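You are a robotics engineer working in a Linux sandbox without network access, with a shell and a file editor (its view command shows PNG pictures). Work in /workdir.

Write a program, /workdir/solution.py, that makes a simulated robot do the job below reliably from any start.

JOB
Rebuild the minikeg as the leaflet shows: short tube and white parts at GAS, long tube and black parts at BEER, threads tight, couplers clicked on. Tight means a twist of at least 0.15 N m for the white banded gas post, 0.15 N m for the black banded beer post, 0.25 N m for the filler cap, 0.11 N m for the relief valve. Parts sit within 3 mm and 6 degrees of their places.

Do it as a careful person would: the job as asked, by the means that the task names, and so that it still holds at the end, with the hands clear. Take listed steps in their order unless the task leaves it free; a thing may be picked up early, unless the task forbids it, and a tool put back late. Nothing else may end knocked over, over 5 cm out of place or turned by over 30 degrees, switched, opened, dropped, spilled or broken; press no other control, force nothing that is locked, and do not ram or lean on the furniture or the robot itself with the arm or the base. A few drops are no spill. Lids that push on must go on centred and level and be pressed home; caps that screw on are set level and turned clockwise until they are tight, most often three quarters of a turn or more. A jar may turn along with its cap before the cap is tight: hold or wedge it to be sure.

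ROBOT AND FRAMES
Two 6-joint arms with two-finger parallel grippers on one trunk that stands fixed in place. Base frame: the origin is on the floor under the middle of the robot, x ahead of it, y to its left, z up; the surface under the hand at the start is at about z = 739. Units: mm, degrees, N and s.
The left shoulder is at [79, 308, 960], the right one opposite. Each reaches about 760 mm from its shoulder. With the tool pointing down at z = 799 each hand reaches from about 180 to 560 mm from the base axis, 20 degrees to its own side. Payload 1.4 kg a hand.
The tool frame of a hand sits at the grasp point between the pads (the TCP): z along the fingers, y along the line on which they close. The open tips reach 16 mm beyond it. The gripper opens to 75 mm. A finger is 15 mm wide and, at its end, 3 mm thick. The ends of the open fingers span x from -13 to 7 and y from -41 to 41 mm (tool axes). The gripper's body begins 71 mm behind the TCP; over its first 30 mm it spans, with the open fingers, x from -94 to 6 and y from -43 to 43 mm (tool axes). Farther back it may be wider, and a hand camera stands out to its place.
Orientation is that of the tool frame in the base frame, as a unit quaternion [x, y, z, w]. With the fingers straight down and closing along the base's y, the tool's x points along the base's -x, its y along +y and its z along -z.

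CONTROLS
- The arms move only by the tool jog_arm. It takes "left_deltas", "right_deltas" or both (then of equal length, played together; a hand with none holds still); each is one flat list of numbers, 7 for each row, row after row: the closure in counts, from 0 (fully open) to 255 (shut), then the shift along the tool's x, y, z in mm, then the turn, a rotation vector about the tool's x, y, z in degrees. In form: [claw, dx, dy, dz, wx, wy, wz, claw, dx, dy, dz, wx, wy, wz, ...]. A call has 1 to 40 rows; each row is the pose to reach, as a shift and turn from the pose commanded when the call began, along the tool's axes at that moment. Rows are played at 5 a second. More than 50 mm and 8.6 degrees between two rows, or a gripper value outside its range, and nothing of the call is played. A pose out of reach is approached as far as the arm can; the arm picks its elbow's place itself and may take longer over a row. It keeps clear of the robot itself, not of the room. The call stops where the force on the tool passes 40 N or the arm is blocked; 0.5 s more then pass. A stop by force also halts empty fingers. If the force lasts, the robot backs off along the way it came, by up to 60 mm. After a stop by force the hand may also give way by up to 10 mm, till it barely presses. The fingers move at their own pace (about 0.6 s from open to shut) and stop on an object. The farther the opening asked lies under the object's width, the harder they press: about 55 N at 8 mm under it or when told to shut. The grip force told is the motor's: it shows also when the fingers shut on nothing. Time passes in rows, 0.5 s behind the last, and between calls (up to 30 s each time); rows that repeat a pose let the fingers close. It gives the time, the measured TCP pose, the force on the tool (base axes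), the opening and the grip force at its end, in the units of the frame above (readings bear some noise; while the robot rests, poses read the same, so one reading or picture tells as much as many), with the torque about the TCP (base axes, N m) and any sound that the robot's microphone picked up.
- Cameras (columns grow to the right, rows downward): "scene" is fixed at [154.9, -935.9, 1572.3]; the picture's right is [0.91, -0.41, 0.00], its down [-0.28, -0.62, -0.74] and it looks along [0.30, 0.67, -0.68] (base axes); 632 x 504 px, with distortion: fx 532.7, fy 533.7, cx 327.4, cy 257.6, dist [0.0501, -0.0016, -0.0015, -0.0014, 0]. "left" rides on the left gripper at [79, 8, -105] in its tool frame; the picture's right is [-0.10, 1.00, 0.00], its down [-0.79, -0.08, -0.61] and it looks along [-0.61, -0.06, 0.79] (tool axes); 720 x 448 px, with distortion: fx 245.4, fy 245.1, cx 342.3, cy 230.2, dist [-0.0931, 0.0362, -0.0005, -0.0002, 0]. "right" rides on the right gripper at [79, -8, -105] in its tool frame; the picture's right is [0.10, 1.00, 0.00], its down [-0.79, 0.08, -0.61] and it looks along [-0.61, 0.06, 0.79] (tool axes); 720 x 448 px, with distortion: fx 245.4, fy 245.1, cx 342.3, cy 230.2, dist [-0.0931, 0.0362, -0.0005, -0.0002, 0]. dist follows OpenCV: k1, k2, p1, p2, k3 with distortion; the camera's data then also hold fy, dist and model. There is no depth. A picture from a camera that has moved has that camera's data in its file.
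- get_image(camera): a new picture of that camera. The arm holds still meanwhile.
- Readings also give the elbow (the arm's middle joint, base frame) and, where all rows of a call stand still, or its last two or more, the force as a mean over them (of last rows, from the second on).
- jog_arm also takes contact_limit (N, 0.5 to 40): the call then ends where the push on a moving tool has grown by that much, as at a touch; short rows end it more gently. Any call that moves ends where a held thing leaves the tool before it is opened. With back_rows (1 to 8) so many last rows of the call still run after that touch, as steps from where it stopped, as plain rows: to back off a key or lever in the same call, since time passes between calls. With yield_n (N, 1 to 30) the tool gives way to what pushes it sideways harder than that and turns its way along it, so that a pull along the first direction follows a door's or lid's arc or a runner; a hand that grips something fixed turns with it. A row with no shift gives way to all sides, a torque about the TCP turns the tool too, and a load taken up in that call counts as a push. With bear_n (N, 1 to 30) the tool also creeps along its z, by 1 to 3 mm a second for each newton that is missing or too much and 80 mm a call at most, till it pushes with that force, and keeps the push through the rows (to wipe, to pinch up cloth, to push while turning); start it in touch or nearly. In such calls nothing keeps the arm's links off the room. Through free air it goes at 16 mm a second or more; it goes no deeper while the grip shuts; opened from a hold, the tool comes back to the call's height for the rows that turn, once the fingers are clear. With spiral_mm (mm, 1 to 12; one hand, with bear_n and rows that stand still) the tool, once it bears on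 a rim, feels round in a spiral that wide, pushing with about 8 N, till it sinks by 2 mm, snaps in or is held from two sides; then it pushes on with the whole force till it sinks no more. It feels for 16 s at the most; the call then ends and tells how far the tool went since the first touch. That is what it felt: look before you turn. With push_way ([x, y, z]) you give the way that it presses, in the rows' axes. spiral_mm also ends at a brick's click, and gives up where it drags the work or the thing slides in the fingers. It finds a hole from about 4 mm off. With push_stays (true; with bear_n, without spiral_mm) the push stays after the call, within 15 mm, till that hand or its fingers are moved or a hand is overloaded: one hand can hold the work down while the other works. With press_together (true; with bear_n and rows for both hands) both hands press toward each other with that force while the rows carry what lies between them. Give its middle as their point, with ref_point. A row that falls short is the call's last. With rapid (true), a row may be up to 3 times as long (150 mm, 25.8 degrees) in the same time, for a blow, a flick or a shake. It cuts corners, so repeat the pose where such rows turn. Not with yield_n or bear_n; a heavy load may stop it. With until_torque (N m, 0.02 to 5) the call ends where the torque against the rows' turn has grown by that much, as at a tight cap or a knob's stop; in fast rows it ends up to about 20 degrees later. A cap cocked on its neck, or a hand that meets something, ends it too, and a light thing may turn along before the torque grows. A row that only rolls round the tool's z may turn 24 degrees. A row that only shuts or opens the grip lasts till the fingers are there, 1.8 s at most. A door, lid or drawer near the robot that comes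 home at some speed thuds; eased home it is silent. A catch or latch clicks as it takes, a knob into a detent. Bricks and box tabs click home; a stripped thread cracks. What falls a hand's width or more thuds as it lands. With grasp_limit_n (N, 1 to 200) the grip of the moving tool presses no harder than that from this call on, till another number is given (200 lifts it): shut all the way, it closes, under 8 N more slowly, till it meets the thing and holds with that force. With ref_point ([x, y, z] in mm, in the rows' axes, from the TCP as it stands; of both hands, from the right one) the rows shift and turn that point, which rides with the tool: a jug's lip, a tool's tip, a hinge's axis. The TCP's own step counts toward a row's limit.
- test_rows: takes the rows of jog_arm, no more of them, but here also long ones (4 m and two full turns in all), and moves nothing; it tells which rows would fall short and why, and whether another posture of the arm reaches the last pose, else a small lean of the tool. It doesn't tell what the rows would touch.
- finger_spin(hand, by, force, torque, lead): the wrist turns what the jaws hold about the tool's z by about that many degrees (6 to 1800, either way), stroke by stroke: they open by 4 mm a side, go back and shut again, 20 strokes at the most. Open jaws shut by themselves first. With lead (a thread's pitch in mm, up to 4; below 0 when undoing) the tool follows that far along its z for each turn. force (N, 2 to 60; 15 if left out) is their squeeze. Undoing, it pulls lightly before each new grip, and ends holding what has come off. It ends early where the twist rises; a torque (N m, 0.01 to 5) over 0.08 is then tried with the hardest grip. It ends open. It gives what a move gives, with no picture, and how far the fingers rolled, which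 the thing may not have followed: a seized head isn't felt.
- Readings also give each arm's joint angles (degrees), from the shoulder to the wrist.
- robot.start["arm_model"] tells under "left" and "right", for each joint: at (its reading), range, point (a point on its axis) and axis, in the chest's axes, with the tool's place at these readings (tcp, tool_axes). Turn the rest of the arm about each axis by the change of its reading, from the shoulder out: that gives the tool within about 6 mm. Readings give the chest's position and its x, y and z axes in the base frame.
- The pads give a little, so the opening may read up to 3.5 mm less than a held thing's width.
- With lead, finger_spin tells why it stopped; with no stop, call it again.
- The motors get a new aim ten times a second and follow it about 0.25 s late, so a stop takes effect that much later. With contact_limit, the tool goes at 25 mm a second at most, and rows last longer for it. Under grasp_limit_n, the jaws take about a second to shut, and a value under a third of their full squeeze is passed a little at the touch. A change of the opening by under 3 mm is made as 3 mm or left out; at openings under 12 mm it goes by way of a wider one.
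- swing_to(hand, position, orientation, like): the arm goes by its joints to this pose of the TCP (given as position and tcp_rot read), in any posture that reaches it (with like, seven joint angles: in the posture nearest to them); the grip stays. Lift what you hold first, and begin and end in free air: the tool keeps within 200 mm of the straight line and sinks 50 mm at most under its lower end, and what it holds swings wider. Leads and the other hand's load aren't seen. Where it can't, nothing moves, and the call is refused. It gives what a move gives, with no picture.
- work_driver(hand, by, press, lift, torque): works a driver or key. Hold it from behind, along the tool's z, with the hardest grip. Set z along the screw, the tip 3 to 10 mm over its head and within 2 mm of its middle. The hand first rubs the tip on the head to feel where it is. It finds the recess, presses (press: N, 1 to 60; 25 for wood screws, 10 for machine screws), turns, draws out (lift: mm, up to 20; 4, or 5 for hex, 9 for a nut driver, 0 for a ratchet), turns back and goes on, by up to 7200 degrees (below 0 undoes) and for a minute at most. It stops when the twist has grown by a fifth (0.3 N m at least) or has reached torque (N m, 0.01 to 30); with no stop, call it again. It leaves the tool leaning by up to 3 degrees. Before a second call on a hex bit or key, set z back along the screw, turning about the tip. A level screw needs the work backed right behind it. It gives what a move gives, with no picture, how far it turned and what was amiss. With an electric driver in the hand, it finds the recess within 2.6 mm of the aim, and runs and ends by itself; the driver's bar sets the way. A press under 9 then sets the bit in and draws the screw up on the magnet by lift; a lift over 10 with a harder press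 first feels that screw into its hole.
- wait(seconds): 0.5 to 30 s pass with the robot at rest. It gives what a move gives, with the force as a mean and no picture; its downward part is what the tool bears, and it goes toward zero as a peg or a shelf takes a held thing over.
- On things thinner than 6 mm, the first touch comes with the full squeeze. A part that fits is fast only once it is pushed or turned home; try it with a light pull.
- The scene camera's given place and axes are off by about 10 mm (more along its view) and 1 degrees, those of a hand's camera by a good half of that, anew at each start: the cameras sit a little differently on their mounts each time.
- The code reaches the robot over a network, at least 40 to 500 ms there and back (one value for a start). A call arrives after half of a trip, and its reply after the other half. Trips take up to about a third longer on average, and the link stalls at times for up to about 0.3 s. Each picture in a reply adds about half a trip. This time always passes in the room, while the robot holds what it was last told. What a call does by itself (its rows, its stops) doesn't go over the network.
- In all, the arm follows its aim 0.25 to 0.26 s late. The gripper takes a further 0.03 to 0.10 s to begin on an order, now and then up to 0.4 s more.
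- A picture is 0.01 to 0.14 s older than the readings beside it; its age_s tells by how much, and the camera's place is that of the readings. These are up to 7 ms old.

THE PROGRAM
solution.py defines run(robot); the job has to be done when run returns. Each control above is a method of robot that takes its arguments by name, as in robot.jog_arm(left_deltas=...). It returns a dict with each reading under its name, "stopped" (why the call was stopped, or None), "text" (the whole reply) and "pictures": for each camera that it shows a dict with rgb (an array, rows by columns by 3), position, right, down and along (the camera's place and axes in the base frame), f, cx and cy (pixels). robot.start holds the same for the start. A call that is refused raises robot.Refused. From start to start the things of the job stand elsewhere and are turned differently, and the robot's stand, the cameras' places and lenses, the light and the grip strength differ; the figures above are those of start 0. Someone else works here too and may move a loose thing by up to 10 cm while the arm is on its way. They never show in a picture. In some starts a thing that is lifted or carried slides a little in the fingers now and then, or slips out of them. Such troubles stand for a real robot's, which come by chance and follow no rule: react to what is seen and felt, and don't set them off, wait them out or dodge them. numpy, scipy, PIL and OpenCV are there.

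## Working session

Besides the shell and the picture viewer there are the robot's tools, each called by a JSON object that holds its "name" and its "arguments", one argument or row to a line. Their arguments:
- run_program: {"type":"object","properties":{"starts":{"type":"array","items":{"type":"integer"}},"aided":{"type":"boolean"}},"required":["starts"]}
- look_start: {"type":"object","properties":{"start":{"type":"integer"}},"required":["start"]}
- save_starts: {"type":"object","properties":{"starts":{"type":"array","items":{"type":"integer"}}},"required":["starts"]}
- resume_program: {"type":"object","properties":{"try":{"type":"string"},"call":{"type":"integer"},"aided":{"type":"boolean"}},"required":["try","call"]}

Start 0 reads:
clock: 0.0
left_position: [292.0, 415.7, 991.8]
left_tcp_rot: [-0.002, 1.0, 0.006, -0.003]
left_force: [0.1, -0.3, 0.1]
left_torque: [0.0, 0.01, 0.01]
left_gripper_width: 74.9
left_grip_force: 0.0
left_joint angles: [-22.3, 6.0, 0.0, 95.6, 78.4, 90.8, -22.1]
left_elbow: [104.1, 317.9, 1222.9]
right_position: [318.7, -230.7, 994.8]
right_tcp_rot: [0.0, 1.0, 0.005, 0.001]
right_force: [-0.3, -1.1, 0.0]
right_torque: [0.03, 0.01, 0.03]
right_gripper_width: 74.9
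right_grip_force: 0.0
right_joint angles: [12.6, 8.3, 0.0, 92.4, 79.2, 89.5, 12.6]
right_elbow: [116.0, -287.1, 1221.0]
chest position: [0.0, -0.1, 960.0]
chest axes: [[1.0, 0.0, 0.0], [0.0, 1.0, 0.0], [0.0, 0.0, 1.0]]
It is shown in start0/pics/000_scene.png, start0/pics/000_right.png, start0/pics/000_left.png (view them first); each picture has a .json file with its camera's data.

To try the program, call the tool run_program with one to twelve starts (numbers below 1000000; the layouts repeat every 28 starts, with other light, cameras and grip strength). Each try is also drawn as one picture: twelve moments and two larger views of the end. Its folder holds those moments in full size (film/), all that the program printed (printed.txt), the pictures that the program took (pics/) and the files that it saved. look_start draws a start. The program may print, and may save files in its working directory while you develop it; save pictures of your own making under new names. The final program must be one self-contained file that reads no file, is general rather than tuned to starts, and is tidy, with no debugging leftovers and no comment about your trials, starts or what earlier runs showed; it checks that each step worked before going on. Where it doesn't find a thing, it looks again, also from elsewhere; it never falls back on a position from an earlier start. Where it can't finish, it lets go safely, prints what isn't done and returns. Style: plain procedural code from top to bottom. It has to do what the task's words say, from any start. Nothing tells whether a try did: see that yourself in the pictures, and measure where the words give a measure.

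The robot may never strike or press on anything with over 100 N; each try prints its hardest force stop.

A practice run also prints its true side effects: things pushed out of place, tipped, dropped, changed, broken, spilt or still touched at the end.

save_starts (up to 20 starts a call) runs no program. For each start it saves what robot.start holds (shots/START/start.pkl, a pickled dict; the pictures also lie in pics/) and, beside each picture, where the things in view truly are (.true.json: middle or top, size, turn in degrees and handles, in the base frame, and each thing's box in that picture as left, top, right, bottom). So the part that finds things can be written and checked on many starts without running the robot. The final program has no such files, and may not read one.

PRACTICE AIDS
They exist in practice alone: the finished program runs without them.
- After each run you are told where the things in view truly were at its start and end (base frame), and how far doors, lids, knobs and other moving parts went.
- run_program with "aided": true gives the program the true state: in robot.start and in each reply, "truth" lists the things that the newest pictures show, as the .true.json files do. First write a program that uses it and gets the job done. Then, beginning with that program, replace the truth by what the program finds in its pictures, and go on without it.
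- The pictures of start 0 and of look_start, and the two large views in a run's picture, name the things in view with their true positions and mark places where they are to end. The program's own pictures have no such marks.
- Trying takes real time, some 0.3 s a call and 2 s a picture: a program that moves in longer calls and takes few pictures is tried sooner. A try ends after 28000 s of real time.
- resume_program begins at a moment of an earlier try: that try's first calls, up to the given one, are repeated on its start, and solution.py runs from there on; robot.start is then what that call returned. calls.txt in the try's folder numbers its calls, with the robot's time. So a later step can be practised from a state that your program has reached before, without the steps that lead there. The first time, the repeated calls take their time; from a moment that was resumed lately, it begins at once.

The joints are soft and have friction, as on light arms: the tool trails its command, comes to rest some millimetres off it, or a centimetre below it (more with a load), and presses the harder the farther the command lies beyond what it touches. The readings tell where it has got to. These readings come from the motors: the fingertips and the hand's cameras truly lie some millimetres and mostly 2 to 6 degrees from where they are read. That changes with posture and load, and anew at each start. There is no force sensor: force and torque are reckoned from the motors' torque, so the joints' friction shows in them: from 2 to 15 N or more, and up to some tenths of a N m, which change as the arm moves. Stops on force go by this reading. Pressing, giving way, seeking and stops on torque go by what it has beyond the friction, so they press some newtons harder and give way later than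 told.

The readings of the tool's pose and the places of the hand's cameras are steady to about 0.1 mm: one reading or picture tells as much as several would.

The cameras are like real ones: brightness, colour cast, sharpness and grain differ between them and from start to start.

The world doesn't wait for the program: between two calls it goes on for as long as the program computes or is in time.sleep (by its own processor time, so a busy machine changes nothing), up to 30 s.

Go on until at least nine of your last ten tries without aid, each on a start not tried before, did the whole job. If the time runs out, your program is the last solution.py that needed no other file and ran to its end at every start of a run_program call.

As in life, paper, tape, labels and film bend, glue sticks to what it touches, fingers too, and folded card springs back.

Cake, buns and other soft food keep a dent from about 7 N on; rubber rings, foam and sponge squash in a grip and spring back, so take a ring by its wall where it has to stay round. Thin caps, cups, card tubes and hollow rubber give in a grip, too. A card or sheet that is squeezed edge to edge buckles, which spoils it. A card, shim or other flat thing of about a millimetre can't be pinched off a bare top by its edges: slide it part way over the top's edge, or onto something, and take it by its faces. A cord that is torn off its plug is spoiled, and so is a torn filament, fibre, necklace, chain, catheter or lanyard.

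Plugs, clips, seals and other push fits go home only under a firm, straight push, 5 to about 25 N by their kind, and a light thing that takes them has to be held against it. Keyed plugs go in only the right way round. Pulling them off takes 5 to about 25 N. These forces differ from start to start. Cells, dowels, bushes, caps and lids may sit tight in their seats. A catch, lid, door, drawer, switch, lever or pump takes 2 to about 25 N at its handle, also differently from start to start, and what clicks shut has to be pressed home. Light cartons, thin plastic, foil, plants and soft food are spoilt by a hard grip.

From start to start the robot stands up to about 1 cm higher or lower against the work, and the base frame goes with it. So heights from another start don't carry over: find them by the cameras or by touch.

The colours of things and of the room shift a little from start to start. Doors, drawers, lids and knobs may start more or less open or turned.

```bash
cd /workdir; ls -laR . | head -50; cat start0/pics/*.json; nproc; free -g; python3 -c "import cv2, numpy, scipy, sys; print(cv2.__version__, numpy.__version__, scipy.__version__, sys.version)"
```

```text
.:
total 16
drwxr-xr-x  4 agent agent 4096 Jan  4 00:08 .
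drwxr-xr-x 22 root  root  4096 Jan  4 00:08 ..
drwxr-xr-x  2 agent agent 4096 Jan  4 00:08 pics
drwxr-xr-x  3 agent agent 4096 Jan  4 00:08 start0

./pics:
total 8
drwxr-xr-x 2 agent agent 4096 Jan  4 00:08 .
drwxr-xr-x 4 agent agent 4096 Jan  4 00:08 ..

./start0:
total 12
drwxr-xr-x 3 agent agent 4096 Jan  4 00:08 .
drwxr-xr-x 4 agent agent 4096 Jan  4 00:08 ..
drwxr-xr-x 2 agent agent 4096 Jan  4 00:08 pics

./start0/pics:
total 1316
drwxr-xr-x 2 agent agent   4096 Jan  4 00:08 .
drwxr-xr-x 3 agent agent   4096 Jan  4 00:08 ..
-rw-r--r-- 1 agent agent    276 Jan  1  1970 000_left.json
-rw-r--r-- 1 agent agent 433338 Jan  1  1970 000_left.png
-rw-r--r-- 1 agent agent    276 Jan  1  1970 000_right.json
-rw-r--r-- 1 agent agent 407933 Jan  1  1970 000_right.png
-rw-r--r-- 1 agent agent    276 Jan  1  1970 000_scene.json
-rw-r--r-- 1 agent agent 479965 Jan  1  1970 000_scene.png
{"position": [213.9, 421.6, 1096.3], "right": [0.0941, 0.9955, 0.0105], "down": [0.7909, -0.0811, 0.6065], "along": [0.6046, -0.0487, -0.795], "f": 245.4, "cx": 342.3, "cy": 230.2, "fy": 245.1, "dist": [-0.0931, 0.0362, -0.0005, -0.0002, 0], "model": "radial", "age_s": 0.109}{"position": [240.2, -238.6, 1098.8], "right": [-0.0981, 0.9951, 0.0091], "down": [0.7861, 0.0719, 0.614], "along": [0.6103, 0.0674, -0.7893], "f": 245.4, "cx": 342.3, "cy": 230.2, "fy": 245.1, "dist": [-0.0931, 0.0362, -0.0005, -0.0002, 0], "model": "radial", "age_s": 0.118}{"position": [154.9, -935.9, 1572.3], "right": [0.9109, -0.4127, 0.0], "down": [-0.2795, -0.617, -0.7357], "along": [0.3036, 0.6701, -0.6773], "f": 532.7, "cx": 327.4, "cy": 257.6, "fy": 533.7, "dist": [0.0501, -0.0016, -0.0015, -0.0014, 0], "model": "radial", "age_s": 0.108}2
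               total        used        free      shared  buff/cache   available
Mem:               3           0           3           0           0           3
Swap:              0           0           0
4.12.0 2.3.5 1.16.1 3.13.15 (main, Aug  5 2026, 12:25:43) [GCC 15.3.0]
```

View /workdir/start0/pics/000_scene.png

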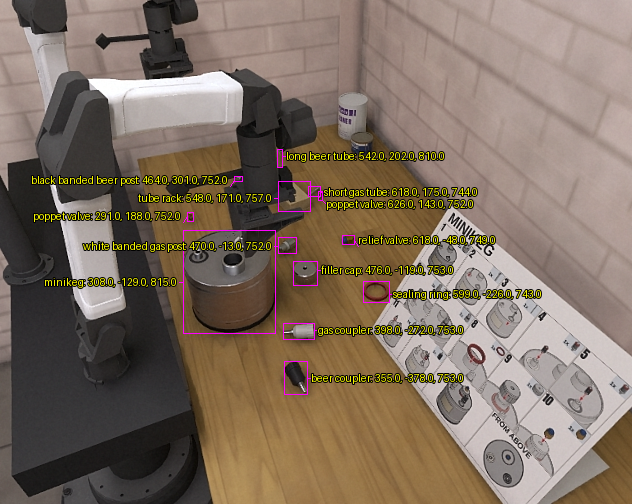

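View /workdir/start0/pics/000_right.png

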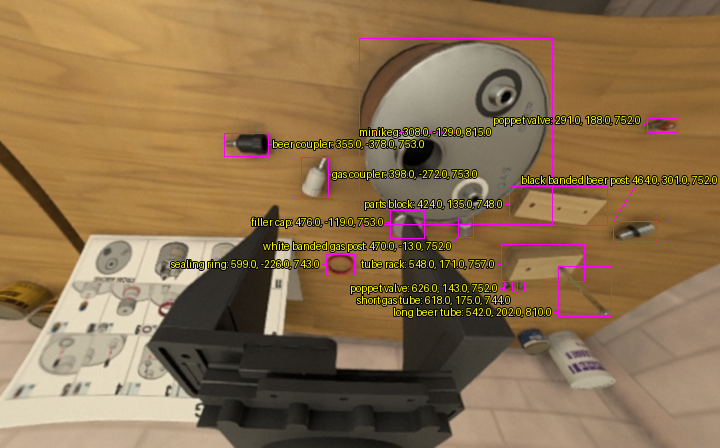

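View /workdir/start0/pics/000_left.png

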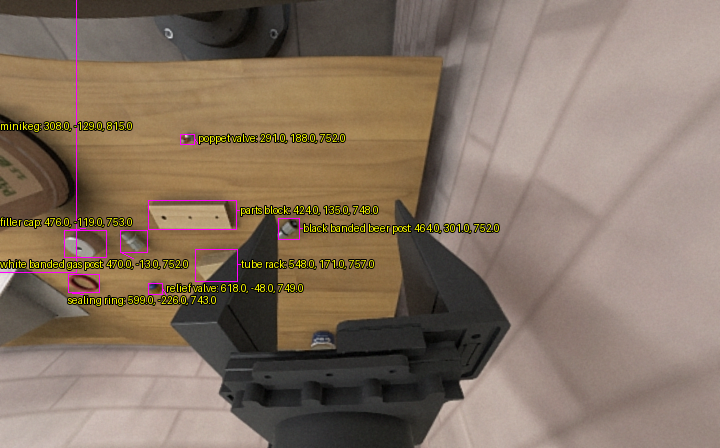

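{"name": "save_starts", "arguments": {
  "starts": [0,1,2,3,4,5,6,7,8,9,10,11,12,13]
}}

```text
shots/0: start.pkl, pics/000_scene.true.json, pics/000_right.true.json, pics/000_left.true.json
shots/1: start.pkl, pics/000_scene.true.json, pics/000_right.true.json, pics/000_left.true.json
shots/2: start.pkl, pics/000_scene.true.json, pics/000_right.true.json, pics/000_left.true.json
shots/3: start.pkl, pics/000_scene.true.json, pics/000_right.true.json, pics/000_left.true.json
shots/4: start.pkl, pics/000_scene.true.json, pics/000_right.true.json, pics/000_left.true.json
shots/5: start.pkl, pics/000_scene.true.json, pics/000_right.true.json, pics/000_left.true.json
shots/6: start.pkl, pics/000_scene.true.json, pics/000_right.true.json, pics/000_left.true.json
shots/7: start.pkl, pics/000_scene.true.json, pics/000_right.true.json, pics/000_left.true.json
shots/8: start.pkl, pics/000_scene.true.json, pics/000_right.true.json, pics/000_left.true.json
shots/9: start.pkl, pics/000_scene.true.json, pics/000_right.true.json, pics/000_left.true.json
shots/10: start.pkl, pics/000_scene.true.json, pics/000_right.true.json, pics/000_left.true.json
shots/11: start.pkl, pics/000_scene.true.json, pics/000_right.true.json, pics/000_left.true.json
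shots/12: start.pkl, pics/000_scene.true.json, pics/000_right.true.json, pics/000_left.true.json
shots/13: start.pkl, pics/000_scene.true.json, pics/000_right.true.json, pics/000_left.true.json
```

```bash
cd /workdir; ls -R shots | head -40; cat shots/0/pics/*scene*.true.json
```

```text
shots:
0
1
10
11
12
13
2
3
4
5
6
7
8
9

shots/0:
pics
start.pkl

shots/0/pics:
000_left.json
000_left.png
000_left.true.json
000_right.json
000_right.png
000_right.true.json
000_scene.json
000_scene.png
000_scene.true.json

shots/1:
pics
start.pkl

shots/1/pics:
000_left.json
000_left.png
000_left.true.json
000_right.json
{"time_s": 0.0, "things": [{"name": "minikeg", "centre": [308.0, -129.0, 815.0], "size": [174.0, 171.0, 152.0], "yaw": -174.0, "tilt": 0, "foot_top_z": [739.0, 891.0], "box": [183, 230, 275, 333]}, {"name": "short gas tube", "centre": [618.0, 175.0, 744.0], "size": [14.0, 14.0, 52.0], "yaw": 110.0, "tilt": 87, "foot_top_z": [734.0, 754.0], "box": [308, 186, 320, 196]}, {"name": "poppet valve", "centre": [291.0, 188.0, 752.0], "size": [11.0, 11.0, 27.0], "yaw": -104.0, "tilt": 0, "foot_top_z": [739.0, 766.0], "box": [187, 212, 193, 221]}, {"name": "long beer tube", "centre": [542.0, 202.0, 810.0], "size": [14.0, 14.0, 130.0], "yaw": -81.0, "tilt": 0, "foot_top_z": [745.0, 875.0], "box": [277, 149, 282, 167]}, {"name": "poppet valve", "centre": [626.0, 143.0, 752.0], "size": [11.0, 11.0, 27.0], "yaw": 164.0, "tilt": 0, "foot_top_z": [739.0, 766.0], "box": [318, 191, 322, 200]}, {"name": "sealing ring", "centre": [599.0, -226.0, 743.0], "size": [55.0, 54.0, 8.0], "yaw": 83.0, "tilt": 0, "foot_top_z": [739.0, 747.0], "box": [363, 281, 389, 302]}, {"name": "white banded gas post", "centre": [470.0, -13.0, 752.0], "size": [26.0, 26.0, 41.0], "yaw": -159.0, "tilt": 90, "foot_top_z":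 [739.0, 764.0], "box": [278, 237, 296, 253]}, {"name": "gas coupler", "centre": [398.0, -272.0, 753.0], "size": [30.0, 30.0, 60.0], "yaw": 159.0, "tilt": 94, "foot_top_z": [736.0, 770.0], "box": [283, 323, 314, 339]}, {"name": "black banded beer post", "centre": [464.0, 301.0, 752.0], "size": [26.0, 26.0, 41.0], "yaw": -51.0, "tilt": 90, "foot_top_z": [739.0, 764.0], "box": [234, 176, 242, 181]}, {"name": "beer coupler", "centre": [355.0, -378.0, 753.0], "size": [30.0, 30.0, 60.0], "yaw": -87.0, "tilt": 94, "foot_top_z": [736.0, 770.0], "box": [284, 361, 307, 394]}, {"name": "filler cap", "centre": [476.0, -119.0, 753.0], "size": [54.0, 53.0, 28.0], "yaw": -103.0, "tilt": 0, "foot_top_z": [739.0, 767.0], "box": [293, 261, 317, 285]}, {"name": "relief valve", "centre": [618.0, -48.0, 749.0], "size": [21.0, 20.0, 30.0], "yaw": -91.0, "tilt": 90, "foot_top_z": [739.0, 759.0], "box": [342, 235, 354, 244]}, {"name": "parts block", "centre": [424.0, 135.0, 748.0], "size": [140.0, 50.0, 18.0], "yaw": -93.0, "tilt": 0, "foot_top_z": [739.0, 757.0]}, {"name": "tube rack", "centre": [548.0, 171.0, 757.0], "size": [120.0, 60.0, 36.0], "yaw": -81.0, "tilt": 0, "foot_top_z": [739.0, 775.0], "box": [278, 181, 310, 211]}]}
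```

{"name": "save_starts", "arguments": {
  "starts": [14,15,16,17,18,19,20,21,22,23,24,25,26,27,28,29]
}}

```text
shots/14: start.pkl, pics/000_scene.true.json, pics/000_right.true.json, pics/000_left.true.json
shots/15: start.pkl, pics/000_scene.true.json, pics/000_right.true.json, pics/000_left.true.json
shots/16: start.pkl, pics/000_scene.true.json, pics/000_right.true.json, pics/000_left.true.json
shots/17: start.pkl, pics/000_scene.true.json, pics/000_right.true.json, pics/000_left.true.json
shots/18: start.pkl, pics/000_scene.true.json, pics/000_right.true.json, pics/000_left.true.json
shots/19: start.pkl, pics/000_scene.true.json, pics/000_right.true.json, pics/000_left.true.json
shots/20: start.pkl, pics/000_scene.true.json, pics/000_right.true.json, pics/000_left.true.json
shots/21: start.pkl, pics/000_scene.true.json, pics/000_right.true.json, pics/000_left.true.json
shots/22: start.pkl, pics/000_scene.true.json, pics/000_right.true.json, pics/000_left.true.json
shots/23: start.pkl, pics/000_scene.true.json, pics/000_right.true.json, pics/000_left.true.json
shots/24: start.pkl, pics/000_scene.true.json, pics/000_right.true.json, pics/000_left.true.json
shots/25: start.pkl, pics/000_scene.true.json, pics/000_right.true.json, pics/000_left.true.json
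shots/26: start.pkl, pics/000_scene.true.json, pics/000_right.true.json, pics/000_left.true.json
shots/27: start.pkl, pics/000_scene.true.json, pics/000_right.true.json, pics/000_left.true.json
shots/28: start.pkl, pics/000_scene.true.json, pics/000_right.true.json, pics/000_left.true.json
shots/29: start.pkl, pics/000_scene.true.json, pics/000_right.true.json, pics/000_left.true.json
```

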